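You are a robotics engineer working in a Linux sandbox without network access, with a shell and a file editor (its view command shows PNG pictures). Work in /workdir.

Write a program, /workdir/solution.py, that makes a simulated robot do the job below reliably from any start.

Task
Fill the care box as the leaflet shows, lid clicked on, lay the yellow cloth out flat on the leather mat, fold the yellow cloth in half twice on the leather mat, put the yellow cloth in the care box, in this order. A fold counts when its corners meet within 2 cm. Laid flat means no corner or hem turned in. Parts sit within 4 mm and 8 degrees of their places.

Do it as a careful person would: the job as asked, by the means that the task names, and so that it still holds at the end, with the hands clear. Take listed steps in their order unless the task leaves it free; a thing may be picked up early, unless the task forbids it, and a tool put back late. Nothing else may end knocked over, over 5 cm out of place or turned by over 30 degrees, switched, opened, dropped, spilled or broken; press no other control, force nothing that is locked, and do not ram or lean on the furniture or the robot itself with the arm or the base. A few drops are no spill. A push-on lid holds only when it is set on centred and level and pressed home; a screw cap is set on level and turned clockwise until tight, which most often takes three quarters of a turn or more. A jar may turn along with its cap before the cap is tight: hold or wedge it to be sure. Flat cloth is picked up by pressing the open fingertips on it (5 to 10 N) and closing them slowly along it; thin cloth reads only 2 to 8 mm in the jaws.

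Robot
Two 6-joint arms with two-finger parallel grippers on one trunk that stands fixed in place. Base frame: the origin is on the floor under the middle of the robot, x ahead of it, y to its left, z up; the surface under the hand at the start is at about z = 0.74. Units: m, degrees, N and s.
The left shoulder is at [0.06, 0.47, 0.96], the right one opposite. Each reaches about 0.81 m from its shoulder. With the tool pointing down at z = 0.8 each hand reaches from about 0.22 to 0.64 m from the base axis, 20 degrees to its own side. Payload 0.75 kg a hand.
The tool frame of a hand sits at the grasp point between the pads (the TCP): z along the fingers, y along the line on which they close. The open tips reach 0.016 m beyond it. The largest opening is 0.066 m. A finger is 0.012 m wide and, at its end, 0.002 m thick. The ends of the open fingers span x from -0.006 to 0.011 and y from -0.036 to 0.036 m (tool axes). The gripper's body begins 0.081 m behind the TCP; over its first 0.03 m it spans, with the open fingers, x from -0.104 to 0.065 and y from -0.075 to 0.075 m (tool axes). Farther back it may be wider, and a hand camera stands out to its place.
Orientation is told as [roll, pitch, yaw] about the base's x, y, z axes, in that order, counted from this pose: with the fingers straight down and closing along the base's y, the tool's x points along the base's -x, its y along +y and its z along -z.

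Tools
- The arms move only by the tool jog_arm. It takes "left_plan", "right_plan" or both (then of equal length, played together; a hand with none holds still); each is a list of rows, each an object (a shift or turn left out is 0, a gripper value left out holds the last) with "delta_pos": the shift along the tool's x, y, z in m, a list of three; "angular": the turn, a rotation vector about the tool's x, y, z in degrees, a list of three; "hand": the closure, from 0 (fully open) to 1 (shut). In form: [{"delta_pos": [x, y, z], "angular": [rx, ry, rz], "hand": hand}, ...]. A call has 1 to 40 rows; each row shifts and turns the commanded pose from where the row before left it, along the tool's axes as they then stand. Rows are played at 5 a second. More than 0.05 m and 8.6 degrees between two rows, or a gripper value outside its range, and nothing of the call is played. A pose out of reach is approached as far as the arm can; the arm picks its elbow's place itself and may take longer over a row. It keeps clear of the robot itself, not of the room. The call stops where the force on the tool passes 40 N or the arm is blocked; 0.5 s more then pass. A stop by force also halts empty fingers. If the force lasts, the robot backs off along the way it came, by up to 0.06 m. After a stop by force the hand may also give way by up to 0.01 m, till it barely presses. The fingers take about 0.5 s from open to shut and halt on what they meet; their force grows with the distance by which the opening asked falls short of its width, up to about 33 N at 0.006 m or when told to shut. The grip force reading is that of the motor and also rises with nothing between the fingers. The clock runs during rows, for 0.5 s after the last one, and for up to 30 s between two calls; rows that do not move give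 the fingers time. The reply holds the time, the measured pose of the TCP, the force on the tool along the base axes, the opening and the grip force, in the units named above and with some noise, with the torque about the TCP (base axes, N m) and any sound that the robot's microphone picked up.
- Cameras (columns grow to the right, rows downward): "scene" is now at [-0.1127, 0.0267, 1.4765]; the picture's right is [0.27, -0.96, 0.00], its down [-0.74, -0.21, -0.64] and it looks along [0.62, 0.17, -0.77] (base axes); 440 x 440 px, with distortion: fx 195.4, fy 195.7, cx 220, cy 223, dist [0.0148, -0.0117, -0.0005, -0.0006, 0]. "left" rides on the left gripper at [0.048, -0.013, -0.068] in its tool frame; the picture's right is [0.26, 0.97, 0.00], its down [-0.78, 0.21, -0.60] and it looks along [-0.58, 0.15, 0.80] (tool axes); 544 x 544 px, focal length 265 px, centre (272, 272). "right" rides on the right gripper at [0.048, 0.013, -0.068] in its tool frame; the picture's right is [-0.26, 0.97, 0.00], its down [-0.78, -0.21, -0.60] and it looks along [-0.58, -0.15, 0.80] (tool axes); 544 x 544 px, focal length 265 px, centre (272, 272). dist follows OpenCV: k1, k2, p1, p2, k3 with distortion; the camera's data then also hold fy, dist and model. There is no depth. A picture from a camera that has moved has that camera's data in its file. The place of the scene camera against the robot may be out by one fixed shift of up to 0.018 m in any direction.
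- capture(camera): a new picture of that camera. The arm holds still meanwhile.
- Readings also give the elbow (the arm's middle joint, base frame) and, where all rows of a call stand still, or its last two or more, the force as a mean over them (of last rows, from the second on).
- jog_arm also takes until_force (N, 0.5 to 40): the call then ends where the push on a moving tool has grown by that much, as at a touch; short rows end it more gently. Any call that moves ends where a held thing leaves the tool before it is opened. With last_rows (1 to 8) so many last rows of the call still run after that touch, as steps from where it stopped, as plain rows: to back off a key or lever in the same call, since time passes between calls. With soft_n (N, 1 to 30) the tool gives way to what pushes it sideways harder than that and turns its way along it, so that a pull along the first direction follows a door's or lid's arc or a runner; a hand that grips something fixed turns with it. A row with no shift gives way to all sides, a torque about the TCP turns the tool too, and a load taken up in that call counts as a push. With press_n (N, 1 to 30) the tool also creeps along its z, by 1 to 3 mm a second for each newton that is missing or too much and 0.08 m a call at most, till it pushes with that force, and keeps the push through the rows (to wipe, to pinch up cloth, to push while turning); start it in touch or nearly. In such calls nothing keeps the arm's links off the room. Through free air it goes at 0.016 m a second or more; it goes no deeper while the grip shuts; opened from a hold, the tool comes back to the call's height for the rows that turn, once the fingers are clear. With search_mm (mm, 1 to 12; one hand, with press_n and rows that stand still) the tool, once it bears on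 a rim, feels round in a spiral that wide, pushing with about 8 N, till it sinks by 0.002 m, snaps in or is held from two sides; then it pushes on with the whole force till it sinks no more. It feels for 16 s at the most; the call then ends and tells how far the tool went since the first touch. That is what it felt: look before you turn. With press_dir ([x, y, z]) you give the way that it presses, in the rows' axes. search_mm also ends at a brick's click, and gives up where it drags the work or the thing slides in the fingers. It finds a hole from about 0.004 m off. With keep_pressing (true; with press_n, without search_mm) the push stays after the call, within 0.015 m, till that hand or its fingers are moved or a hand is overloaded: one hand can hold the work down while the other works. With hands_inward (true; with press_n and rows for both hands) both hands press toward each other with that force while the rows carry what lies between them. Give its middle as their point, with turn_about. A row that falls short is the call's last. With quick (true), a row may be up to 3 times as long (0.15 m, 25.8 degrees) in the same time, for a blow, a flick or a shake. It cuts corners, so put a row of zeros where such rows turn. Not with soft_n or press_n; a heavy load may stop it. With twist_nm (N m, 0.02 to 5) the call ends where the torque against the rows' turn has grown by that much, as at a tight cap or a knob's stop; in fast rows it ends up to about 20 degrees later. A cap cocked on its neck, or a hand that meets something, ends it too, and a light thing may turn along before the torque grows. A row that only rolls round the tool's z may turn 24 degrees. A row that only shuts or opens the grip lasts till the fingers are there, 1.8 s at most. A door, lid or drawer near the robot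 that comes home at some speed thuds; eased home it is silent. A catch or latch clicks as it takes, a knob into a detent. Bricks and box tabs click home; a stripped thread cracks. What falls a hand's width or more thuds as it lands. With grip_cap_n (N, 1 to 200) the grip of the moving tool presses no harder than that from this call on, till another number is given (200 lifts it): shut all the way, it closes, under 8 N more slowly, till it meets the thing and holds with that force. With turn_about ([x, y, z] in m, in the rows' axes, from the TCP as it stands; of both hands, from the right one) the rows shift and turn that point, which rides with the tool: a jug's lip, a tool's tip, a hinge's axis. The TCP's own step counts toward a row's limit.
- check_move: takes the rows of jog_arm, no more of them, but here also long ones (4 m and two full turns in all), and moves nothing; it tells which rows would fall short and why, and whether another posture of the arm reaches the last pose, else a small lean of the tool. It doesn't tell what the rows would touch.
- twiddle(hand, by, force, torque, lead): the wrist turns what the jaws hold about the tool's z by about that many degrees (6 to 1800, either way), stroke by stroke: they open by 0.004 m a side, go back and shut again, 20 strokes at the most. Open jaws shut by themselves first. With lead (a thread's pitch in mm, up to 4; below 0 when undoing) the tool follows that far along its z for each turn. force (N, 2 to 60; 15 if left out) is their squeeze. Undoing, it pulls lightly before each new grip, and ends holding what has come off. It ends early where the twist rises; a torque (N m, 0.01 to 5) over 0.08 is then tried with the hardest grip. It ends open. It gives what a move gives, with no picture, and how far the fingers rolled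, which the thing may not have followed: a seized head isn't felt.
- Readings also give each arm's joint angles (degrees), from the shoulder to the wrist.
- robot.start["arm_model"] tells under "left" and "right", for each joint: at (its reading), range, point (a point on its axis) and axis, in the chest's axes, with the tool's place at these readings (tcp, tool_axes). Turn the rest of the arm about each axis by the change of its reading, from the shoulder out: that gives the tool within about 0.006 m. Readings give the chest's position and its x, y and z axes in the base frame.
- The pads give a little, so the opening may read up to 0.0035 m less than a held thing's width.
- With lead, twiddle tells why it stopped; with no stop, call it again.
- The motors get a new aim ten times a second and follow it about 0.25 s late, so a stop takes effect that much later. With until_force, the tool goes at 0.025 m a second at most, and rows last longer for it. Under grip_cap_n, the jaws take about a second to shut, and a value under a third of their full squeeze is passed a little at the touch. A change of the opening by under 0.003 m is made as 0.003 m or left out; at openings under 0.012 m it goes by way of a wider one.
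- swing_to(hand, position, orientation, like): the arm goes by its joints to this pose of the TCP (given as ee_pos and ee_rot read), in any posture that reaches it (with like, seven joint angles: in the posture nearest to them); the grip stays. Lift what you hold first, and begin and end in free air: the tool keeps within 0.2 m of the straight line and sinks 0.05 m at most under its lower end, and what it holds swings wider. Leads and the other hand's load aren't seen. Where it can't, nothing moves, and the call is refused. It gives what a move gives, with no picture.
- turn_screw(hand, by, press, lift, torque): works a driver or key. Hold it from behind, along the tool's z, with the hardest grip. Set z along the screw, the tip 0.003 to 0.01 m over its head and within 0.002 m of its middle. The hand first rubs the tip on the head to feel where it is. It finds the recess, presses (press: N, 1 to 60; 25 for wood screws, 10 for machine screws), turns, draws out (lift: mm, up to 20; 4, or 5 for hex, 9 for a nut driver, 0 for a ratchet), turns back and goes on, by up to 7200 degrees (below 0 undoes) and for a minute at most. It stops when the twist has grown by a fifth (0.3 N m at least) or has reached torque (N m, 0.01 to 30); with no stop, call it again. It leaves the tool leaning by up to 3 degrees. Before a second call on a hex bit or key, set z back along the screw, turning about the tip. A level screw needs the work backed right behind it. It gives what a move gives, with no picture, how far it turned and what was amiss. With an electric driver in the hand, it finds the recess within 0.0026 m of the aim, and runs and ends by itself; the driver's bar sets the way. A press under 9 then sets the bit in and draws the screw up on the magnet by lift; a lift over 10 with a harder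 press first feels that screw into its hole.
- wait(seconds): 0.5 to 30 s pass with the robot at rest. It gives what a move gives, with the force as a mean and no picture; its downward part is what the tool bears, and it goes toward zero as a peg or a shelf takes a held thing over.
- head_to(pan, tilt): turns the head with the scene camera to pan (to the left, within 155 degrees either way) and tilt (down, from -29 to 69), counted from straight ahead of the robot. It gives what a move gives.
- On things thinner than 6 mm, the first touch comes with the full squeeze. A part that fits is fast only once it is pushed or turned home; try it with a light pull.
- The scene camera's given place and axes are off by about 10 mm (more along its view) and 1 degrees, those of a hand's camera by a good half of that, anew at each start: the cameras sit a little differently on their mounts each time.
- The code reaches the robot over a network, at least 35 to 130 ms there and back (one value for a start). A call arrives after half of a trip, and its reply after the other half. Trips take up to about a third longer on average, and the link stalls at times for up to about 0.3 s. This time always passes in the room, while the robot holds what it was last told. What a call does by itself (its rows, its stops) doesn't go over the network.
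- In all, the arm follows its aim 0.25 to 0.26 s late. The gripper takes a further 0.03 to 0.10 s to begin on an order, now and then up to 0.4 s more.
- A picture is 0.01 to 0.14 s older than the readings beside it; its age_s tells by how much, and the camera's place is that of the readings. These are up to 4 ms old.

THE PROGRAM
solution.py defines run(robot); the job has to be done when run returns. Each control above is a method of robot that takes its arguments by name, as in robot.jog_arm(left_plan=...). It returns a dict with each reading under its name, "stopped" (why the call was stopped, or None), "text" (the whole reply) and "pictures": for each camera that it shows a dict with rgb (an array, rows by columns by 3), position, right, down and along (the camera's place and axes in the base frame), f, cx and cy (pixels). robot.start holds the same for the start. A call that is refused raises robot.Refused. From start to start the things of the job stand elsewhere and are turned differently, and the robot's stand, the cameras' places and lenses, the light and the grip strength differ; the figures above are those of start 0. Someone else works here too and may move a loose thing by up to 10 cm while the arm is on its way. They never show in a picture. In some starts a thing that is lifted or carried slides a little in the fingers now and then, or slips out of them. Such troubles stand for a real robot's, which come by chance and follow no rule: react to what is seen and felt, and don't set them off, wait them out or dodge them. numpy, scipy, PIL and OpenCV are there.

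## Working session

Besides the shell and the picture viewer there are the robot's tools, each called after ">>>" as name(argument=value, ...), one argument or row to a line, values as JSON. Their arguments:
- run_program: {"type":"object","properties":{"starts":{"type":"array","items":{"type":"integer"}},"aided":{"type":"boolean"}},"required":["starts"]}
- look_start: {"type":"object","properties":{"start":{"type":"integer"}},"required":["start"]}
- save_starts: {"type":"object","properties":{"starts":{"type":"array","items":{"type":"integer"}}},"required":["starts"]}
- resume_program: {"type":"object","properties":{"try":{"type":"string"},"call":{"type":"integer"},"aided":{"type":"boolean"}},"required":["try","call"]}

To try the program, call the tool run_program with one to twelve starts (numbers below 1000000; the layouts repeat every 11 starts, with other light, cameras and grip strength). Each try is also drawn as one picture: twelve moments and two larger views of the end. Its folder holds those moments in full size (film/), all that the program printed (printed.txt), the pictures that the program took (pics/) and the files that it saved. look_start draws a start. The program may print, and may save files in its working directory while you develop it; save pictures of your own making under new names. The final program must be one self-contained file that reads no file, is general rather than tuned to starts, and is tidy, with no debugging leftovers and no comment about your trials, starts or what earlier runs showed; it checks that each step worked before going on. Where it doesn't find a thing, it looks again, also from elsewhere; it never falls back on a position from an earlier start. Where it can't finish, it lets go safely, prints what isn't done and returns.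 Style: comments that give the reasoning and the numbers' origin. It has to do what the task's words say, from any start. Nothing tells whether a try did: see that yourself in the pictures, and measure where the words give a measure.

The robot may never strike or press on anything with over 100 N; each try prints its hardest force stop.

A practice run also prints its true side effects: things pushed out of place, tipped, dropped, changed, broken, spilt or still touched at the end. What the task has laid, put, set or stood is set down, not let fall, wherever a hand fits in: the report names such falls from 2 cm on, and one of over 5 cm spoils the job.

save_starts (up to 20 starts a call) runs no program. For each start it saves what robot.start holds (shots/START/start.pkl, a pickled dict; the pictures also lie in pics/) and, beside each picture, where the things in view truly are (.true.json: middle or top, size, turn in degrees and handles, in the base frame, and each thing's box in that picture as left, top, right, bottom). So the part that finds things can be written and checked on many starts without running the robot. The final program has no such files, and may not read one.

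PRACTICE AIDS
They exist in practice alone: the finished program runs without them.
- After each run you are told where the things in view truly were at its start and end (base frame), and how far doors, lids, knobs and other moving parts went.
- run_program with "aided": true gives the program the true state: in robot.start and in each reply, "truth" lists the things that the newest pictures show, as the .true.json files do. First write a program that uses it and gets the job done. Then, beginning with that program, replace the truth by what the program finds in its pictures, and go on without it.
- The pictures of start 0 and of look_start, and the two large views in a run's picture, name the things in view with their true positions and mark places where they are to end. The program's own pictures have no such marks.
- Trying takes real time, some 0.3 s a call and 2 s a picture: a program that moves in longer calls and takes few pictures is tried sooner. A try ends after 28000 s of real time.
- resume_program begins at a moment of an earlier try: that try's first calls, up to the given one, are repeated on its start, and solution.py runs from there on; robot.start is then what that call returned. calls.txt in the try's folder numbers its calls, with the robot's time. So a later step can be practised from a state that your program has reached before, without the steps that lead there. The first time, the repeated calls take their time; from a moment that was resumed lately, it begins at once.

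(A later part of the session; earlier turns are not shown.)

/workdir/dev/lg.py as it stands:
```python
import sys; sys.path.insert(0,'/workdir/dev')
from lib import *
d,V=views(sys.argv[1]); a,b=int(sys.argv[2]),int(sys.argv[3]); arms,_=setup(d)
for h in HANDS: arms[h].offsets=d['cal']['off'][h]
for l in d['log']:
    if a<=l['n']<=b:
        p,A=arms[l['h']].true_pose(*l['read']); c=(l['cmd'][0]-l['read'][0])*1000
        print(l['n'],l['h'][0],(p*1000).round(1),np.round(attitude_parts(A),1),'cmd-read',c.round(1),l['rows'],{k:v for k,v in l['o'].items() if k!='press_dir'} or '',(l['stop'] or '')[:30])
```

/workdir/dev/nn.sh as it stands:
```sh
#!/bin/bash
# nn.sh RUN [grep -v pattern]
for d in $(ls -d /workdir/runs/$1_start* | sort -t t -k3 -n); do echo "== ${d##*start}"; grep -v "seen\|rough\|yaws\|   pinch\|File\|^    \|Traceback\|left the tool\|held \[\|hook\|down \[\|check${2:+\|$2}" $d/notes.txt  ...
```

```bash
cd /workdir; dev/nn.sh 104 "set down"
```

```text
== 0
[w 0.0022 0.002 0.0022] 92    P pinched DA [-18,48,2] CB [-44,-119,0] BA [-11,-69,-1] A [368,5,741] top 793
118 flat 0.962 [279,289,293,289] [415,397] [104,109,100,100] [422,185] -1 TRUE 0.97 z750 [280,291,292,293,400,418]
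[w 0.002 0.002] 135 SHORT [('left',[435.0,308.0,917.0],[430.0,309.0,925.0]),('right',[405.0,60.0,909.0],[411.0,62.0,926.0])]
lib.Miss: the cloth slipped

== 1
[w 0.002 0.0016 0.0022] 94    P pinched DA [-18,38,-1] CB [-46,-128,0] BA [-16,-65,-3] A [377,18,743] top 799
121 flat 0.959 [278,290,296,288] [417,397] [99,109,96,94] [424,190] 0 TRUE 0.97 z752 [279,289,291,291,398,415]
[w 0.002 0.0028] 139    P hang DA [-8,-7,-3] CB [-21,-11,-11] BA [0,-286,2] A [450,336,772] top 915
141    P down DA [-2,-7,-8] CB [4,-9,-1] BA [-35,-290,-7] A [491,330,751] top 788
151 once 0.493 [134,299,148,295] [333,325] [91,104,93,98] [408,194] -3 TRUE 0.5 z757 [7,9]
151 {'opening': 0.05,'away': 15,'first': 30,'last': 30}
164 once 0.477 [257,141,297,144] [321,301] [102,116,104,95] [417,122] -24 TRUE 0.5 z761 [7,9]
177 once 0.491 [282,143,298,144] [323,323] [100,98,101,97] [428,116] -6 TRUE 0.5 z754 [7,9]
[w 0.0018] 186    P ploughed DA [10,1,-9] CB [9,2,-1] BA [263,-42,-8] A [304,198,752] top 758
[w 0.0024] 196    P pinched DA [11,1,-8] CB [8,2,-1] BA [276,-38,-7] A [296,179,751] top 761
198    P hang DA [-32,-56,-40] CB [8,-44,-62] BA [66,-3,22] A [409,191,783] top 915
199 SHORT [('left',[383.0,157.0,805.0],[356.0,166.0,773.0]),('right',[375.0,66.0,808.0],[339.0,70.0,775.0])]
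200    P end DA [-2,-90,-1] CB [40,-54,3] BA [13,-33,0] A [473,187,743] top 811
lib.Miss: the cloth slipped

== 2
[w 0.0021 0.0021 0.0021] 92    P pinched DA [-39,37,0] CB [-73,-114,0] BA [-20,-73,-3] A [383,14,743] top 792
117 flat 0.964 [284,287,291,285] [414,397] [103,110,100,94] [435,184] -2 TRUE 0.97 z752 [282,287,291,291,397,416]
[w 0.0021 0.0021] 133    P hang DA [-2,-12,0] CB [-8,-7,-5] BA [-19,-291,-5] A [447,342,773] top 917
135    P down DA [-3,-7,0] CB [2,-10,-1] BA [-9,-292,1] A [478,340,743] top 772
145 once 0.493 [140,299,144,285] [327,323] [97,104,104,100] [417,189] -1 TRUE 0.5 z752 [9,10]
145 {'opening': 0.035,'away': 28,'first': 30,'last': 30}
158 once 0.496 [288,142,297,145] [325,326] [100,101,102,98] [443,113] -4 TRUE 0.51 z752 [9,10]
[w 0.007] 167    P ploughed DA [6,-5,0] CB [11,2,-1] BA [275,-24,1] A [297,193,743] top 763
[w 0.0062] 177    P pinched DA [7,-3,0] CB [10,0,-1] BA [280,-31,1] A [298,171,743] top 769
179    P hang DA [-3,-11,0] CB [3,-26,-29] BA [58,-17,21] A [416,152,757] top 909
181    P down DA [2,-8,3] CB [18,-23,0] BA [15,-16,0] A [477,163,743] top 779
191 twice 0.259 [130,146,145,142] [184,213] [116,90,163,98] [424,94] -6 TRUE 0.27 z772 [7,17,22,28,45,50]
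192    P end DA [1,-7,3] CB [18,-22,0] BA [15,-16,0] A [477,163,743] top 772
lib.Miss: the second fold is uneven

== 3
[w 0.0023 0.0019 0.0023] 87    P pinched DA [-20,41,-1] CB [-51,-127,-1] BA [-8,-68,-2] A [373,13,743] top 795
114 flat 0.964 [279,291,293,290] [412,402] [100,107,96,96] [424,187] 0 TRUE 0.97 z749 [278,290,293,294,403,413]
[w 0.0023 0.0023] 132    P hang DA [-25,-2,-3] CB [-30,-6,-8] BA [-11,-287,0] A [458,331,773] top 914
134    P down DA [-1,-2,-5] CB [4,-6,-1] BA [-29,-292,-4] A [494,331,748] top 782
144 once 0.493 [137,298,147,289] [329,323] [98,100,92,99] [415,192] -4 TRUE 0.51 z754 [2,7]
144 {'opening': 0.05,'away': 28,'first': 30,'last': 30}
158 once 0.494 [288,140,296,146] [324,326] [97,100,101,95] [434,114] -10 TRUE 0.5 z754 [1,7]
172 once 0.496 [291,142,295,146] [324,329] [98,96,100,94] [435,111] -6 TRUE 0.5 z754 [1,7]
[w 0.0023] 180    P ploughed DA [2,-1,-6] CB [3,6,-1] BA [263,-31,-5] A [310,188,749] top 761
[w 0.008] 191    P pinched DA [3,1,-5] CB [3,7,-1] BA [267,-19,-4] A [306,166,748] top 763
193    P hang DA [31,-25,-22] CB [-1,2,-12] BA [52,-10,5] A [418,191,788] top 911
195    P down DA [28,-28,0] CB [9,1,0] BA [7,-3,0] A [451,188,743] top 794
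199 SHORT [('right',[252.0,-467.0,890.0],[330.0,-420.0,1080.0])]
201 SHORT [('left',[312.0,257.0,937.0],[369.0,196.0,983.0])]
206 twice 0.252 [145,145,128,146] [193,205] [114,95,118,112] [407,111] 10 TRUE 0.26 z784 [7,10,16,28,30,39]
207    P end DA [27,-28,0] CB [7,2,-1] BA [9,-4,1] A [450,189,743] top 784
lib.Miss: the second fold is uneven

== 5
[w 0.0022 0.0018 0.0022] 92    P pinched DA [-20,33,-1] CB [-50,-128,-1] BA [-13,-67,-2] A [375,15,743] top 795
120 flat 0.926 [283,279,240,290] [373,399] [99,110,136,99] [430,185] 6 TRUE 0.93 z766 [218,248,283,290,325,401]
128 flat 0.925 [284,281,240,290] [373,399] [97,109,135,98] [430,184] 6 TRUE 0.93 z766 [218,248,283,290,325,401]
[w 0.0022 0.0022] 154    P pinched DA [-195,20,0] CB [-252,-31,-1] BA [87,-232,0] A [485,292,743] top 767
181 flat 0.972 [281,290,294,289] [414,402] [101,112,100,98] [430,187] -1 TRUE 0.98 z749 [281,290,294,296,404,418]
[w 0.0022 0.0022] 199    P hang DA [1,-6,-1] CB [-16,-4,-6] BA [-16,-290,-3] A [452,335,768] top 913
201    P down DA [-4,-3,0] CB [3,-8,-1] BA [-39,-291,1] A [492,331,743] top 780
211 once 0.496 [140,298,147,292] [330,326] [96,100,99,99] [411,193] -5 TRUE 0.51 z755 [5,8]
211 {'opening': 0.05,'away': 15,'first': 30,'last': 40}
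224 once 0.500 [289,144,297,146] [325,329] [102,96,100,96] [440,116] -4 TRUE 0.51 z755 [4,9]
[w 0.0022] 233    P ploughed DA [4,-1,0] CB [5,6,-1] BA [264,-26,1] A [308,192,743] top 761
[w 0.0018] 243    P pinched DA [4,0,0] CB [4,4,-1] BA [273,-36,1] A [306,171,743] top 763
245    P hang DA [-2,-4,-5] CB [7,-1,-12] BA [68,-38,9] A [436,190,794] top 918
247    P down DA [9,-6,1] CB [12,-4,0] BA [11,-26,1] A [450,195,744] top 793
251 SHORT [('right',[347.0,59.0,831.0],[330.0,-420.0,1080.0])]
252 SHORT [('right',[347.0,59.0,831.0],[330.0,-420.0,1080.0])]
253 SHORT [('right',[347.0,59.0,831.0],[330.0,-420.0,1080.0])]
254 STOP 254 in row 11 (left hand): the force on the tool passed its limit at 40 N (the reading
259 twice 0.263 [139,165,135,137] [195,211] [122,93,134,104] [403,110] 0 TRUE 0.28 z769 [11,13,20,28,28,38]
260    P end DA [9,-6,0] CB [12,-4,-1] BA [11,-26,1] A [450,195,744] top 769
lib.Miss: the second fold is uneven

== 6
[w 0.002 0.002 0.002] 91    P pinched DA [-18,34,-1] CB [-73,-117,-1] BA [-18,-66,-2] A [375,13,743] top 794
117 flat 0.961 [280,288,291,288] [416,395] [102,109,100,95] [429,186] -2 TRUE 0.97 z751 [281,289,290,292,396,419]
[w 0.0022 0.0022] 135    P hang DA [0,-7,1] CB [-27,-6,-11] BA [-8,-289,9] A [448,336,769] top 914
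137    P down DA [-7,-7,0] CB [5,-11,-1] BA [-46,-288,1] A [498,326,743] top 778
147 once 0.494 [136,299,145,296] [331,327] [90,100,104,94] [412,187] -6 TRUE 0.5 z756 [9,12]
147 {'opening': 0.035,'away': 28,'first': 30,'last': 40}
160 once 0.498 [293,144,294,146] [326,329] [102,90,102,100] [427,116] -18 TRUE 0.51 z755 [10,12]
173 once 0.498 [291,143,297,144] [325,329] [102,90,101,98] [431,111] -3 TRUE 0.51 z755 [8,12]
[w 0.0037] 182    P ploughed DA [8,-5,0] CB [10,6,-1] BA [275,-25,1] A [292,189,743] top 763
[w 0.0023] 192    P pinched DA [8,-3,0] CB [11,4,-1] BA [278,-17,1] A [289,170,743] top 773
194    P hang DA [-14,-16,-14] CB [10,-17,-28] BA [44,-5,3] A [410,168,769] top 909
196    P down DA [10,-19,-1] CB [21,-24,0] BA [22,-14,-1] A [467,161,744] top 783
201 SHORT [('left',[345.0,184.0,893.0],[367.0,187.0,972.0])]
206 twice 0.253 [128,132,168,138] [194,205] [95,109,113,103] [416,92] -13 TRUE 0.27 z772 [14,21,27,30,38,57]
207    P end DA [10,-19,-1] CB [20,-23,0] BA [23,-14,-1] A [467,161,744] top 772
lib.Miss: the second fold is uneven

== 8
[w 0.002] 56 SHORT [('right',[317.0,92.0,780.0],[311.0,92.0,775.0])]
61 SHORT [('right',[426.0,-436.0,1050.0],[330.0,-420.0,1080.0])]
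[w 0.0029] 95 STOP 95 in row 1 (right hand): the force on the tool passed its limit at 40 N (the reading
[w 0.0] 98 a corner of the cloth was not gripped; trying again
99 SHORT [('left',[349.0,96.0,763.0],[352.0,83.0,789.0])]
101 STOP 101 in row 4 (left hand): the force on the tool passed its limit at 40 N (the readings
[w 0.002] 132 TEXT ['the right wrist leant on something,up to 8 N'] ['stops so far']
132 SHORT [('right',[304.0,103.0,789.0],[311.0,80.0,755.0])]
132 the cloth slipped; trying again
133 TEXT ['the right wrist leant on something,up to 5 N'] ['stops so far']
lib.Trouble: the cloth does not lie flat

== 9
[w 0.002 0.002 0.002] 89    P pinched DA [-56,38,-1] CB [-61,-126,0] BA [-30,-65,-3] A [389,24,743] top 793
115 flat 0.957 [282,288,289,282] [415,391] [100,107,99,97] [433,181] -1 TRUE 0.97 z752 [281,282,291,292,393,417]
123 flat 0.956 [282,287,289,282] [415,391] [100,109,100,98] [433,181] 0 TRUE 0.97 z752 [281,282,291,292,393,417]
[w 0.002 0.002] 147    P pinched DA [-254,-6,0] CB [-251,12,-1] BA [-22,-292,0] A [563,327,743] top 761
173 flat 0.968 [283,290,289,289] [414,399] [101,108,102,93] [430,182] -1 TRUE 0.98 z751 [283,289,290,293,401,416]
[w 0.002 0.002] 190 SHORT [('left',[442.0,306.0,918.0],[436.0,309.0,924.0]),('right',[416.0,60.0,909.0],[419.0,60.0,927.0])]
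lib.Miss: the cloth slipped
```

```bash
cd /workdir; for r in 071 072 077 078 079 080 081; do echo "== $r"; grep -v "^[0-9]* TEXT" runs/${r}_start2/notes.txt | cut -c1-140 | head -12; done; python3 dev/at.py 071,077,078,080,081,087,088,090 twice 4 0.31 0.15 0.53 0.38 0.0007
```

```text
== 071
6 once 0.491 [137, 298, 145, 288] [326, 324] [96, 107, 97, 100] [412, 186] 0 TRUE 0.51 z756 [8, 8]
13    pinch left [ 0.5 -0.1 -0.5] 4
14    width 0.0026
14    held 0.031747906328208224
16    P mid [[476, 337, 743], [433, 197, 843], [449, 193, 834], [473, 330, 743]] 0.32
18    P end [[475, 338, 748], [433, 322, 786], [448, 314, 780], [473, 332, 743]] 0.24
27 twice 0.258 [147, 156, 120, 159] [202, 210] [98, 101, 111, 100] [413, 277] 0 TRUE 0.28 z763 [8, 10, 16, 21, 26, 31]
27 TRUE twice [[476, 339, 743], [462, 361, 746], [466, 352, 753], [473, 332, 743]] 0.28 0.763 [[3, 7], [-4, 9], [14, -22], [7, -20]]
27 Traceback (most recent call last):
  File "/workdir/dev/ex.py", line 66, in run
    try: go(x)
         ~~^^^
== 072
6 once 0.491 [137, 298, 145, 288] [326, 324] [96, 107, 97, 100] [412, 186] 0 TRUE 0.51 z756 [8, 8]
13    pinch left [ 1.8 -2.2 -0.5] 4
15    width 0.0091
15    held 0.03386921084411548
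17    P mid [[476, 336, 743], [449, 185, 838], [463, 40, 744], [473, 329, 743]] 0.44
19    P end [[476, 336, 743], [450, 302, 788], [509, 108, 743], [473, 329, 743]] 0.35
30 twice 0.326 [183, 227, 144, 140] [197, 281] [146, 56, 95, 100] [421, 232] 8 TRUE 0.36 z784 [8, 17, 21, 223, 228, 230]
30 TRUE twice [[477, 336, 745], [457, 330, 757], [511, 109, 743], [474, 329, 743]] 0.36 0.784 [[3, 7], [-54, 221], [20, 6], [-37, 220]]
47 turned 0.344 [142, 173, 154, 221] [205, 280] [100, 104, 171, 105] [403, 184] -24 TRUE 0.37 z776 [6, 37, 40, 217, 223, 226]
53    scoop 0.0019
55    P in [[350, 361, 748], [386, 364, 770], [337, 542, 745], [353, 366, 746]] 0.33
56 STOP 56 in row 2 (left hand): the force on the tool passed its limit at 40 N (the readings
== 077
6 once 0.491 [137, 298, 145, 288] [326, 324] [96, 107, 97, 100] [412, 186] 0 TRUE 0.51 z756 [8, 8]
13    pinch left [ 1.9 -1.5 -0.3] 4
14    width 0.0022
14    held 0.03272981432862467
16    P mid [[476, 337, 743], [450, 210, 834], [449, 191, 835], [473, 330, 743]] 0.34
18    P end [[475, 338, 743], [457, 313, 781], [450, 299, 782], [472, 331, 743]] 0.27
22    P upright [[484, 343, 746], [464, 299, 788], [458, 289, 780], [482, 336, 743]] 0.27
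24    unpinch [ 6. 20. -5.]
32 twice 0.263 [148, 158, 144, 147] [207, 215] [104, 104, 94, 102] [424, 284] 0 TRUE 0.28 z760 [7, 9, 16, 16, 24, 32]
32 TRUE twice [[489, 363, 745], [483, 348, 747], [479, 333, 751], [487, 356, 743]] 0.28 0.76 [[2, 7], [4, 15], [6, 15], [8, 23]]
== 078
6 once 0.491 [137, 298, 145, 288] [326, 324] [96, 107, 97, 100] [412, 186] 0 TRUE 0.51 z756 [8, 8]
13    pinch left [ 2.5 -2.9 -0.6] 4
15    width 0.0099
15    held 0.03184644615707268
17    P mid [[476, 336, 743], [436, 195, 846], [452, 176, 823], [473, 329, 743]] 0.34
19    P end [[476, 337, 747], [438, 312, 796], [459, 294, 775], [474, 330, 743]] 0.24
20    at [-1.  1. -0.]
23    P open [[476, 337, 746], [452, 346, 772], [461, 320, 771], [474, 330, 743]] 0.24
31 twice 0.237 [149, 156, 134, 129] [199, 202] [103, 100, 92, 103] [415, 265] 6 TRUE 0.24 z780 [7, 16, 23, 26, 27, 28]
31 TRUE twice [[476, 337, 746], [452, 346, 772], [461, 320, 771], [474, 330, 743]] 0.24 0.78 [[2, 7], [-9, 26], [24, -9], [13, 10]]
== 079
6 once 0.491 [137, 298, 145, 288] [326, 324] [96, 107, 97, 100] [412, 186] 0 TRUE 0.51 z756 [8, 8]
13    pinch left [ 0.9 -0.1 -0.5] 4
15    width 0.0109
15    held 0.032336447941274105
17    P mid [[476, 336, 743], [460, 192, 832], [462, 40, 743], [473, 329, 743]] 0.45
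19    P end [[476, 336, 744], [463, 305, 782], [510, 102, 743], [473, 329, 743]] 0.37
21    at [1. 2. 0.]
24    P open [[476, 336, 743], [465, 334, 752], [510, 102, 743], [473, 329, 743]] 0.37
32 twice 0.340 [122, 231, 143, 192] [205, 284] [174, 127, 94, 103] [423, 228] 8 TRUE 0.37 z772 [8, 9, 11, 230, 236, 236]
32 TRUE twice [[476, 336, 743], [465, 334, 752], [510, 102, 743], [473, 329, 743]] 0.37 0.772 [[3, 7], [-45, 232], [11, 2], [-37, 227]]
== 080
6 once 0.491 [137, 298, 145, 288] [326, 324] [96, 107, 97, 100] [412, 186] 0 TRUE 0.51 z756 [8, 8]
13    pinch left [ 1.6 -1.1 -0.3] 4
14    width 0.0024
14    held 0.033341135660269104
16    P mid [[477, 337, 743], [441, 195, 834], [458, 189, 823], [474, 330, 743]] 0.35
18    P end [[477, 339, 744], [444, 309, 785], [461, 301, 774], [475, 332, 743]] 0.24
20    at [-1.  1. -0.]
23    P open [[479, 336, 744], [474, 350, 756], [464, 334, 755], [477, 329, 743]] 0.26
31 twice 0.246 [148, 156, 145, 128] [203, 204] [107, 107, 81, 102] [420, 264] 3 TRUE 0.26 z776 [7, 14, 15, 15, 19, 21]
31 TRUE twice [[479, 336, 744], [474, 350, 756], [464, 334, 755], [477, 329, 743]] 0.26 0.776 [[2, 7], [10, 16], [5, -14], [13, -5]]
== 081
6 once 0.491 [137, 298, 145, 288] [326, 324] [95, 107, 97, 100] [412, 186] 0 TRUE 0.51 z756 [8, 8]
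13    pinch left [ 0.9 -3.3 -0.5] 4
14    width 0.0026
14    held 0.02937719184586381
16    P mid [[478, 329, 743], [455, 202, 837], [457, 198, 832], [475, 322, 743]] 0.32
18    P end [[478, 330, 746], [459, 311, 774], [461, 305, 768], [476, 322, 743]] 0.25
19    at [-1. -1. -1.]
22    P open [[478, 329, 743], [471, 330, 750], [473, 323, 754], [476, 323, 743]] 0.26
30 twice 0.251 [150, 145, 143, 134] [197, 208] [106, 100, 97, 129] [416, 255] 0 TRUE 0.26 z769 [3, 6, 7, 7, 8, 9]
30 TRUE twice [[478, 329, 743], [471, 330, 750], [473, 323, 754], [476, 323, 743]] 0.26 0.769 [[2, 6], [-2, 7], [7, -1], [3, 0]]
8
```

View /workdir/dev/m.png

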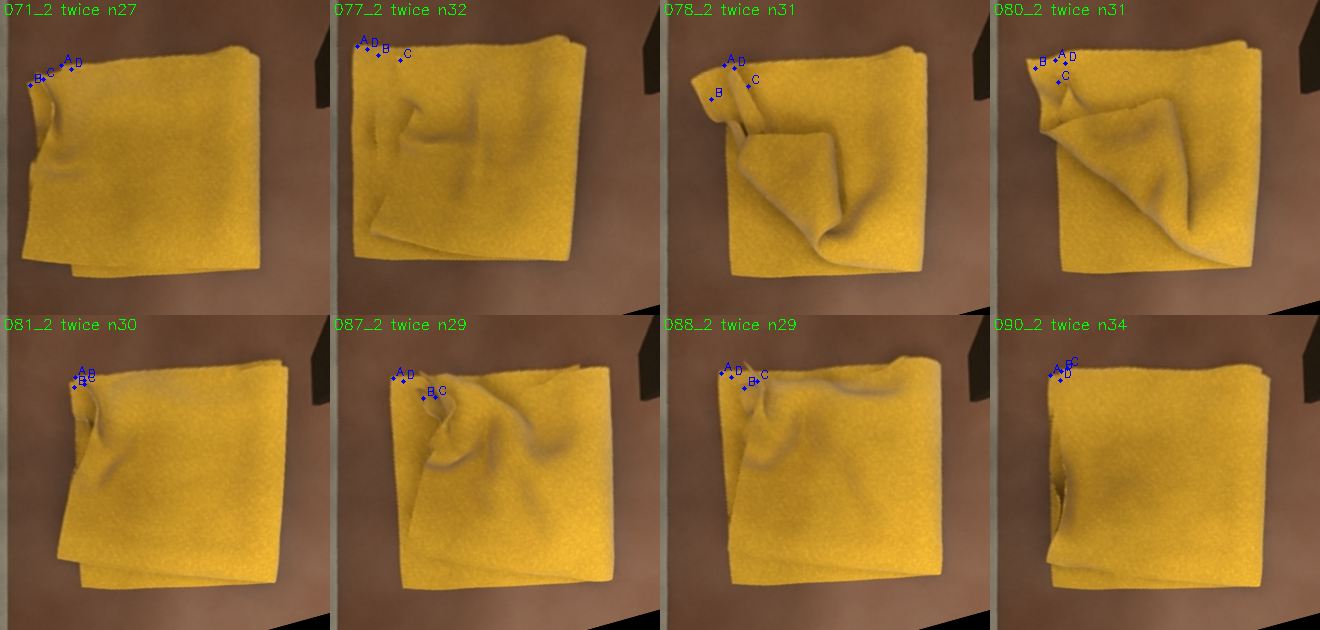

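```bash
cd /workdir; python3 dev/lg.py 104_start0 133 135; python3 dev/lg.py 104_start9 188 190; echo; python3 dev/lg.py 104_start2 130 132; echo;  python3 dev/lg.py 104_start8 52 62; echo; python3 dev/lg.py 104_start5 248 254; python3 dev/lg.py 104_start3 197 202;  python3 dev/lg.py 104_start6 199 202
```

```text
133 r [413.1  57.9 760.9] [85.6 24.9 84.4] cmd-read [-6.7  4.2 19.4] 5 {'press_n': 7} 
134 r [413.   61.9 760.9] [86.  25.4 83.8] cmd-read [-6.4  0.2 18.6] 8 {'press_n': 7, 'grip_cap_n': 15} 
188 r [420.9  56.3 762. ] [85.8 24.7 84.7] cmd-read [-3.7  4.9  6.1] 5 {'press_n': 7} 
189 r [421.1  59.9 761.9] [85.8 25.3 83.7] cmd-read [-3.8  1.2  6. ] 8 {'press_n': 7, 'grip_cap_n': 15} 

130 r [425.1  56.  760.5] [85.6 24.7 85.5] cmd-read [-2.3 -2.6 -4.6] 5 {'press_n': 7} 
131 r [426.1  59.8 760.6] [85.5 25.3 84.6] cmd-read [-3.4 -6.4 -5.1] 8 {'press_n': 7, 'grip_cap_n': 15} 
132 l [449.8 310.6 918.9] [-94.2   9.2  -4.4] cmd-read [4.  2.5 4.4] 11  
132 r [424.2  58.3 911.9] [87.3 26.2 67.9] cmd-read [ 1.2  2.4 26.9] 11  

52 r [ 344.2 -117.5  759.6] [10.9  1.3 55.2] cmd-read [-1.5 -2.  -0.1] 3 {'press_n': 7, 'grip_cap_n': 200} 
53 r [327.7  88.8 785.7] [ 0.2  9.9 63.4] cmd-read [-0.2  2.2  6.4] 13  
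54 r [317.2  92.2 779.5] [-0.  55.4  2.2] cmd-read [-6.6  2.7 -0.6] 10  
55 r [317.3  92.2 779.6] [-0.  55.5  2.2] cmd-read [-24.1   8.2  -4.2] 1  

248 l [366.6 164.2 786.3] [-10.   45.  -26.8] cmd-read [ -0.9  -1.8 -31. ] 3  
248 r [354.8  66.6 781.5] [98.4 48.7 38.5] cmd-read [ -6.4  -1.5 -15.2] 3  
249 l [356.1 157.6 832.9] [ -9.9  13.  -30.5] cmd-read [  7.2  -5.8 -13.9] 10  
249 r [347.7  58.9 831.1] [97.7 21.2 41.1] cmd-read [-1.3  4.  11.2] 10  
250 l [356.5 157.5 833. ] [-10.   12.7 -30.1] cmd-read [  6.8  -5.7 -14.1] 1 {'grip_cap_n': 200} 
250 r [347.   59.2 830.8] [97.7 21.  42. ] cmd-read [-0.6  3.6 11.4] 1 {'grip_cap_n': 200} 
197 l [354.3 177.9 807.8] [-12.7  32.9 -50.7] cmd-read [  3.5 -19.6  15.4] 10  
197 r [332.4  55.5 816.3] [93.6 29.4 44.8] cmd-read [ 2.4  6.9 27.8] 9  
198 l [354.5 177.8 808.2] [-12.9  32.8 -50.2] cmd-read [  3.5 -19.6  15.2] 1 {'grip_cap_n': 200} 
198 r [331.7  55.5 815.9] [93.7 29.2 45.4] cmd-read [ 3.1  6.8 28.2] 1 {'grip_cap_n': 200} 
199 l [348.  171.6 830.8] [-13.7  12.4 -38.1] cmd-read [ 4.9 -1.6 -9.9] 1 {'grip_cap_n': 200} 
199 r [331.5  54.5 839.8] [99.9  6.1 56.4] cmd-read [-1.2  6.1 -7.4] 1 {'grip_cap_n': 200} 
200 r [ 321.1 -421.6 1063.8] [ 2.   5.5 48.3] cmd-read [15.4 11.8 12.7] 17  Traceback (most recent call last):
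  File "/workdir/dev/lg.py", line 8, in <module>
    print(l['n'],l['h'][0],(p*1000).round(1),np.round(attitude_parts(A),1),'cmd-read',c.round(1),l['rows'],{k:v for k,v in l['o'].items() if k!='press_dir'} or '',(l['stop'] or '')[:30])
                                                                                                                                                                   ~~~~~~~~~~~~~~~~~^^^^^
TypeError: 'bool' object is not subscriptable
Traceback (most recent call last):
  File "/workdir/dev/lg.py", line 8, in <module>
    print(l['n'],l['h'][0],(p*1000).round(1),np.round(attitude_parts(A),1),'cmd-read',c.round(1),l['rows'],{k:v for k,v in l['o'].items() if k!='press_dir'} or '',(l['stop'] or '')[:30])
                                                                                                                                                                   ~~~~~~~~~~~~~~~~~^^^^^
TypeError: 'bool' object is not subscriptable
Traceback (most recent call last):
  File "/workdir/dev/lg.py", line 8, in <module>
    print(l['n'],l['h'][0],(p*1000).round(1),np.round(attitude_parts(A),1),'cmd-read',c.round(1),l['rows'],{k:v for k,v in l['o'].items() if k!='press_dir'} or '',(l['stop'] or '')[:30])
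                                                                                                                                                                   ~~~~~~~~~~~~~~~~~^^^^^
TypeError: 'bool' object is not subscriptable
Traceback (most recent call last):
  File "/workdir/dev/lg.py", line 8, in <module>
    print(l['n'],l['h'][0],(p*1000).round(1),np.round(attitude_parts(A),1),'cmd-read',c.round(1),l['rows'],{k:v for k,v in l['o'].items() if k!='press_dir'} or '',(l['stop'] or '')[:30])
                                                                                                                                                                   ~~~~~~~~~~~~~~~~~^^^^^
TypeError: 'bool' object is not subscriptable
Traceback (most recent call last):
  File "/workdir/dev/lg.py", line 8, in <module>
    print(l['n'],l['h'][0],(p*1000).round(1),np.round(attitude_parts(A),1),'cmd-read',c.round(1),l['rows'],{k:v for k,v in l['o'].items() if k!='press_dir'} or '',(l['stop'] or '')[:30])
                                                                                                                                                                   ~~~~~~~~~~~~~~~~~^^^^^
TypeError: 'bool' object is not subscriptable
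Traceback (most recent call last):
  File "/workdir/dev/lg.py", line 8, in <module>
    print(l['n'],l['h'][0],(p*1000).round(1),np.round(attitude_parts(A),1),'cmd-read',c.round(1),l['rows'],{k:v for k,v in l['o'].items() if k!='press_dir'} or '',(l['stop'] or '')[:30])
                                                                                                                                                                   ~~~~~~~~~~~~~~~~~^^^^^
TypeError: 'bool' object is not subscriptable
```

```bash
cd /workdir; wc -l src/*.py dev/*.py; cat src/b_motion.py
```

```text
    99 src/a_geometry.py
   292 src/b_motion.py
   257 src/c_vision.py
    85 src/d_things.py
   197 src/d_tparts.py
   107 src/e_survey.py
   151 src/f_eyes.py
    99 src/g_cloth_vision.py
   385 src/h_kit.py
   415 src/i_cloth.py
    21 dev/at.py
    63 dev/base.py
    13 dev/boxgeo.py
   185 dev/ex.py
    46 dev/fing.py
    73 dev/fit1.py
    46 dev/fit2.py
    19 dev/fit3.py
    14 dev/ik2.py
   120 dev/kin.py
     8 dev/lg.py
    51 dev/lib.py
    11 dev/ls.py
    12 dev/mont.py
    14 dev/ortho.py
    16 dev/ov.py
     6 dev/pm.py
    13 dev/pp.py
    18 dev/pv.py
    19 dev/sag.py
     3 dev/st.py
    16 dev/t_all.py
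    24 dev/t_box.py
    13 dev/t_c.py
    23 dev/t_cal.py
    33 dev/t_cal2.py
    38 dev/t_cal3.py
    13 dev/t_drag.py
    25 dev/t_eg.py
     9 dev/t_f.py
     6 dev/t_f2.py
    18 dev/t_flip.py
    11 dev/t_i.py
    11 dev/t_id.py
    15 dev/t_id2.py
    12 dev/t_id3.py
    11 dev/t_in.py
    14 dev/t_ip.py
    70 dev/t_items.py
     7 dev/t_k.py
    13 dev/t_k2.py
     7 dev/t_kit.py
     5 dev/t_l.py
    10 dev/t_o.py
    19 dev/t_p.py
    18 dev/t_pl.py
    19 dev/t_q.py
    15 dev/t_r.py
    28 dev/t_reg.py
    19 dev/t_s.py
     5 dev/t_sp.py
    44 dev/t_st.py
    16 dev/t_tent.py
    29 dev/t_two.py
    64 dev/t_v1.py
     7 dev/t_v2.py
    10 dev/t_x.py
     7 dev/t_z.py
    21 dev/tv.py
  3583 total
# ----------------------------------------------------------------------------
# Arms
# ----------------------------------------------------------------------------
CLEAR_Z = 0.86       # the TCP, and a part that it holds, pass over all that lies about
PARKED = {"left": np.array([0.33, 0.47, 1.08]), "right": np.array([0.33, -0.42, 1.08])}


class Arm:
    """Closed-form model of one arm, and its true pose against the read one.

    The link sizes are those of robot.start["arm_model"].  The true joint angles
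    differ from the read ones by an offset each, and the fingers sit a little off
    the TCP; `offsets` holds these nine numbers, which are fitted to pictures.
    """

    UPPER, UPPER_SKEW = np.hypot(0.06, 0.3), np.degrees(np.arctan2(0.06, 0.3))
    FORE, HAND = 0.3, 0.2
    REACH = 0.588        # shoulder to wrist; straight is 0.606, where the arm is limp

    def __init__(self, side, start):
        self.side = side
        self.sign = -1.0 if side == "left" else 1.0      # the arms mirror each other
        self.shoulder = np.add(start["arm_model"][side]["point"][1], start["chest position"]).round(3)
        self.offsets = np.zeros(9)

    def forward(self, q):
        base = about_z(self.sign * q[0])
        fore = base @ about_y(q[1] + q[2])
        axes = fore @ about_z(self.sign * q[3]) @ about_y(q[4]) @ about_z(self.sign * q[5])
        elbow = self.shoulder + self.UPPER * (base @ about_y(q[1] + self.UPPER_SKEW))[:, 2]
        return elbow + self.FORE * fore[:, 2] + self.HAND * axes[:, 2], axes

    def stretch(self, pos, axes):
        """Distance from the shoulder to the wrist."""
        return norm(pos - self.HAND * axes[:, 2] - self.shoulder)

    def inverse(self, pos, axes):
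        """Joint angles with the elbow up and the forearm rolled by less than a quarter turn."""
        wrist = pos - self.HAND * axes[:, 2] - self.shoulder
        a, b = self.UPPER, self.FORE
        bend = np.arccos(np.clip((wrist @ wrist - a * a - b * b) / (2 * a * b), -1, 1))
        upper = np.degrees(np.arctan2(np.hypot(wrist[0], wrist[1]), wrist[2])
                           - np.arctan2(b * np.sin(bend), a + b * np.cos(bend)))
        bend = np.degrees(bend)
        m = (about_z(bearing(wrist)) @ about_y(upper + bend)).T @ axes
        roll = wrap(bearing(m[:, 2]), 180)
        m = about_z(-roll) @ m
        return np.array([self.sign * bearing(wrist), upper - self.UPPER_SKEW, bend + self.UPPER_SKEW,
                         self.sign * roll, bearing([m[2, 2], m[0, 2]]), self.sign * bearing([m[1, 1], m[1, 0]])])

    def shifted(self, pos, axes, by):
        """The pose after each joint has turned `by` further."""
        q = self.inverse(pos, axes)
        (p0, a0), (p1, a1) = self.forward(q), self.forward(q + by)
        return pos + p1 - p0, a1 @ a0.T @ axes

    def true_pose(self, pos, axes):
        pos, axes = self.shifted(pos, axes, self.offsets[:6])
        return pos + axes @ self.offsets[6:], axes

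    def read_pose(self, pos, axes):
        return self.shifted(pos - axes @ self.offsets[6:], axes, -self.offsets[:6])

    def outward(self, pos):
        """Bearing of a place from the shoulder."""
        return bearing(np.asarray(pos)[:2] - self.shoulder[:2])

    def reaches(self, pos, axes):
        """Within reach, with some degrees to spare.  The wrist may be straight only in the arm's plane."""
        q = self.inverse(pos, axes)
        return (0.2 < self.stretch(pos, axes) <= self.REACH and q[1] < 69 and q[4] < 120 and abs(q[5]) < 168
                and abs(q[3]) < (70 if q[4] > 15 else 3))

    def leaning(self, tip, yaw, level=False, least=0.0, reach=REACH):
        """The most upright tool axes that bring the fingertips to `tip`.

        With `level` the hand leans about its closing line only, so that both
        fingertips are equally high.
        """
        toward = self.outward(tip)
        if level:
            toward = yaw if abs(wrap(yaw - toward)) <= 90 else yaw + 180
        for tilt in np.arange(least, 70, 1.0):
            axes = attitude(yaw, tilt, toward)
            pos = tip - TIP * axes[:, 2]
            if self.stretch(pos, axes) <= reach and self.inverse(pos, axes)[1] < 67:
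                break
        return axes


class Body:
    """Moves the hands between true poses.

    jog_arm takes steps from the commanded pose, so that pose is tracked here.
    Each joint's command leads the way it goes by its friction (`lead`, -1 to 1),
    and carries a `trim` for what the readings show to be left over.
    """

    def __init__(self, robot):
        self.robot = robot
        self.state, self.heard, self.short = robot.start, "", False
        self.arms = {h: Arm(h, robot.start) for h in HANDS}
        self.command, self.aim, self.trim, self.lead, self.angles, self.pressed_at = {}, {}, {}, {}, {}, {}
        for hand in HANDS:
            self.resync(hand)

    def reading(self, hand):
        turn = Rotation.from_euler("xyz", self.state[hand + "_ee_rot"], degrees=True)
        return np.array(self.state[hand + "_ee_pos"]), turn.as_matrix() @ FINGERS_DOWN

    def pose(self, hand):
        return self.arms[hand].true_pose(*self.reading(hand))

    def fingertips(self, hand):
        pos, axes = self.pose(hand)
        return pos + TIP * axes[:, 2]

    def width(self, hand):
        return self.state[hand + "_width"]

    def resync(self, hand):
        """After a stop the command stands where the tool does."""
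        self.command[hand] = self.reading(hand)
        self.aim[hand] = self.pose(hand)
        self.angles[hand] = self.arms[hand].inverse(*self.reading(hand))
        self.trim[hand], self.lead[hand], self.pressed_at[hand] = np.zeros(6), np.zeros(6), np.inf

    def line(self, hand, start, goal, step, turn=7.0, count=None):
        """Poses along a straight line; the roll goes the way the wrist can turn."""
        arm, ends = self.arms[hand], []
        for pos, axes in (start, goal):
            yaw, tilt, toward = attitude_parts(axes)
            out = arm.outward(pos - arm.HAND * axes[:, 2])
            ends.append(np.r_[pos, out + wrap(yaw - out), tilt * heading(toward)[:2]])
        gap = ends[1] - ends[0]
        count = count or int(np.ceil(max(norm(gap[:3]) / step, norm(gap[3:]) / turn, 1)))
        points = [ends[0] + gap * k / count for k in range(1, count + 1)]
        return [(v[:3], attitude(v[3], norm(v[4:]), bearing(v[4:]))) for v in points]

    def rows(self, hand, poses):
        """jog_arm rows for true poses; advances the tracked command."""
        arm, trim, rows = self.arms[hand], self.trim[hand], []
        for pos, axes in poses:
            self.aim[hand] = (pos, axes)
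            pos, axes = arm.read_pose(pos, axes)
            angles = arm.inverse(pos, axes) + trim
            self.lead[hand] = np.clip(self.lead[hand] + wrap(angles - self.angles[hand]) / 0.2, -1, 1)
            self.angles[hand] = angles
            # The shoulder's friction and sag grow with the load, so with the reach.
            out = norm((pos - arm.shoulder)[:2])
            friction = np.array([0.08, 0.1 + 1.1 * out, 0.2, 0.15, 0.15, 0.05])
            sag = np.array([0, max(2.4 * out - 0.55, 0), 0, 0, 0, 0])
            pos, axes = arm.shifted(pos, axes, trim + self.lead[hand] * friction - sag)
            beyond = arm.stretch(pos, axes) - 0.600      # a command out of reach would be lost
            if beyond > 0:
                pos = pos - beyond * unit(pos - arm.HAND * axes[:, 2] - arm.shoulder)
            last_pos, last_axes = self.command[hand]
            shift, turn = last_axes.T @ (pos - last_pos), rot_vec(last_axes.T @ axes)
            shift *= min(1.0, 0.049 / max(norm(shift), 1e-9))         # a row's limits
            turn *= min(1.0, np.radians(8.4) / max(norm(turn), 1e-9))
            self.command[hand] = (last_pos + last_axes @ shift, last_axes @ rot(turn))
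            rows.append({"delta_pos": shift.tolist(), "angular": np.degrees(turn).tolist()})
        return rows

    def play(self, plans, **options):
        """Plays rows for one or both hands.  Returns whether they ended early."""
        count = max(len(rows) for rows in plans.values())
        for first in range(0, count, 40):
            size = min(40, count - first)
            call = {h + "_plan": (rows[first:first + size] + [{}] * size)[:size] for h, rows in plans.items()}
            self.state = self.robot.jog_arm(**call, **options)
            self.heard += self.state.get("heard") or ""
            if self.state["stopped"]:
                break
        # A row that falls short ends the call for both hands, and only the distance left over tells of it.
        self.short = any(norm(self.command[hand][0] - self.reading(hand)[0]) > 0.04 for hand in plans)
        if self.short and not self.state["stopped"] and "until_force" not in options: note("SHORT", [(h, (1000 * self.pose(h)[0]).round().tolist(), (1000 * self.aim[h][0]).round().tolist()) for h in plans])
        for hand in plans:
            height = self.pose(hand)[0][2]
            sunk = (height - self.aim[hand][0][2]) * UP
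            if self.state["stopped"] or self.short:
                self.resync(hand)
            elif "press_n" in options or height > self.pressed_at[hand] + 0.005:
                # A press moves the command down by itself; how far past the contact shows once the hand has risen.
                self.command[hand] = self.command[hand][0] + sunk, self.command[hand][1]
                self.pressed_at[hand] = np.inf
                if "press_n" in options:
                    self.aim[hand], self.pressed_at[hand] = raised(self.aim[hand], sunk[2]), height
                    self.angles[hand] = self.arms[hand].inverse(*self.arms[hand].read_pose(*self.aim[hand])) + self.trim[hand]
        return self.state["stopped"] or self.short

    def move(self, hand, *way, step=0.04, opening=None, **options):
        """Moves one hand through (position, axes) way points."""
        poses = []
        for pos, axes in way:
            start = poses[-1] if poses else self.aim[hand]
            poses += self.line(hand, start, (np.asarray(pos, float), axes), step)
        rows = self.rows(hand, poses)
        if opening is not None:
            rows[0]["hand"] = 1 - opening / MAX_OPEN
        return self.play({hand: rows}, **options)

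    def shift(self, hand, by, **options):
        pos, axes = self.aim[hand]
        return self.move(hand, (pos + by, axes), **options)

    def move_both(self, *way, step=0.03, **options):
        """Moves both hands in step through {hand: (position, axes)} way points."""
        poses, last = {h: [] for h in HANDS}, dict(self.aim)
        for goal in way:
            goal = {h: (np.asarray(goal[h][0], float), goal[h][1]) for h in HANDS}
            count = max(len(self.line(h, last[h], goal[h], step)) for h in HANDS)
            for hand in HANDS:
                poses[hand] += self.line(hand, last[hand], goal[hand], step, count=count)
            last = goal
        return self.play({h: self.rows(h, poses[h]) for h in HANDS}, **options)

    def settle(self, *hands, within=0.0015, tries=4):
        """Trims the command until the hands are read at their aims."""
        for _ in range(tries):
            plans = {}
            for hand in hands:
                arm, (pos, axes), (now, now_axes) = self.arms[hand], self.aim[hand], self.pose(hand)
                if norm(pos - now) > within or norm(rot_vec(axes @ now_axes.T)) > 7 * within:
                    miss = wrap(arm.inverse(pos, axes) - arm.inverse(now, now_axes))
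                    self.trim[hand] = np.clip(self.trim[hand] + 0.8 * miss, -4, 4)
                    plans[hand] = self.rows(hand, [self.aim[hand]])
            if not plans:
                return
            self.play(plans)

    def set_opening(self, hands, opening, rows=1, **options):
        plans = {}
        for hand in hands:
            widths = np.linspace(self.width(hand), opening, rows + 1)[1:]
            plans[hand] = [{"hand": float(np.clip(1 - w / MAX_OPEN, 0, 1))} for w in widths]
        return self.play(plans, **options)

    def shut(self, hand, force):
        """Closes the fingers and returns the width of what they meet."""
        self.play({hand: [{"hand": 1.0}]}, grip_cap_n=force)
        self.play({hand: [{}]})
        return self.width(hand)

    def press(self, hand, force, rows, **options):
        """Plays rows while the hand presses straight down."""
        down = self.reading(hand)[1].T @ -UP
        return self.play({hand: rows}, press_n=force, press_dir=down.tolist(), **options)

    def lower(self, hand, pose, above=0.004, within=0.001):
        """Comes down to a pose, squaring up the hand a little above it."""
        stopped = self.move(hand, raised(pose, above), step=0.02)
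        self.settle(hand, within=within)
        return stopped or self.move(hand, pose, step=0.006)

    def back_off(self, *hands):
        """Lets go without flinging anything, and rises clear."""
        for hand in hands:
            self.set_opening([hand], min(self.width(hand) + 0.014, MAX_OPEN))
            if self.aim[hand][0][2] < CLEAR_Z - 0.01:
                self.move(hand, (at_height(self.aim[hand][0], CLEAR_Z), self.aim[hand][1]), step=0.02)
        self.set_opening(hands, MAX_OPEN, grip_cap_n=200)

    def travel(self, hand, pos, axes, **options):
        """Goes to a pose by way of a height that clears everything on the table."""
        (now, now_axes), way = self.aim[hand], []
        if norm((pos - now)[:2]) > 0.03 or norm(rot_vec(now_axes.T @ axes)) > 0.3:
            if now[2] < CLEAR_Z - 0.01:
                way.append((at_height(now, CLEAR_Z), now_axes))
            if pos[2] < CLEAR_Z - 0.01:
                way.append((at_height(pos, CLEAR_Z), axes))
        return self.move(hand, *way, (pos, axes), **options)

    def park(self, *hands):
        """Takes the hands out of the scene camera's view of the table."""
        for attempt in range(3):
            plans = {}
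            for hand in hands or HANDS:
                (now, axes), goal = self.aim[hand], (PARKED[hand], attitude(0))
                if norm(now - goal[0]) > 0.03:
                    above = at_height(now, max(now[2], CLEAR_Z + 0.04)), axes
                    if attempt:                 # it is stuck at the edge of its room: first back to the middle of it
                        out = self.arms[hand].outward(now)
                        inside = np.clip(norm((now - self.arms[hand].shoulder)[:2]), 0.35, 0.5) * heading(out)
                        inside = at_height(self.arms[hand].shoulder + inside, above[0][2])
                        above = np.maximum(inside, [0.3, -1, 0]), attitude(out)
                    plans[hand] = self.rows(hand, self.line(hand, self.aim[hand], above, 0.04)
                                            + self.line(hand, above, goal, 0.045))
            if not plans or not self.play(plans):
                return
```

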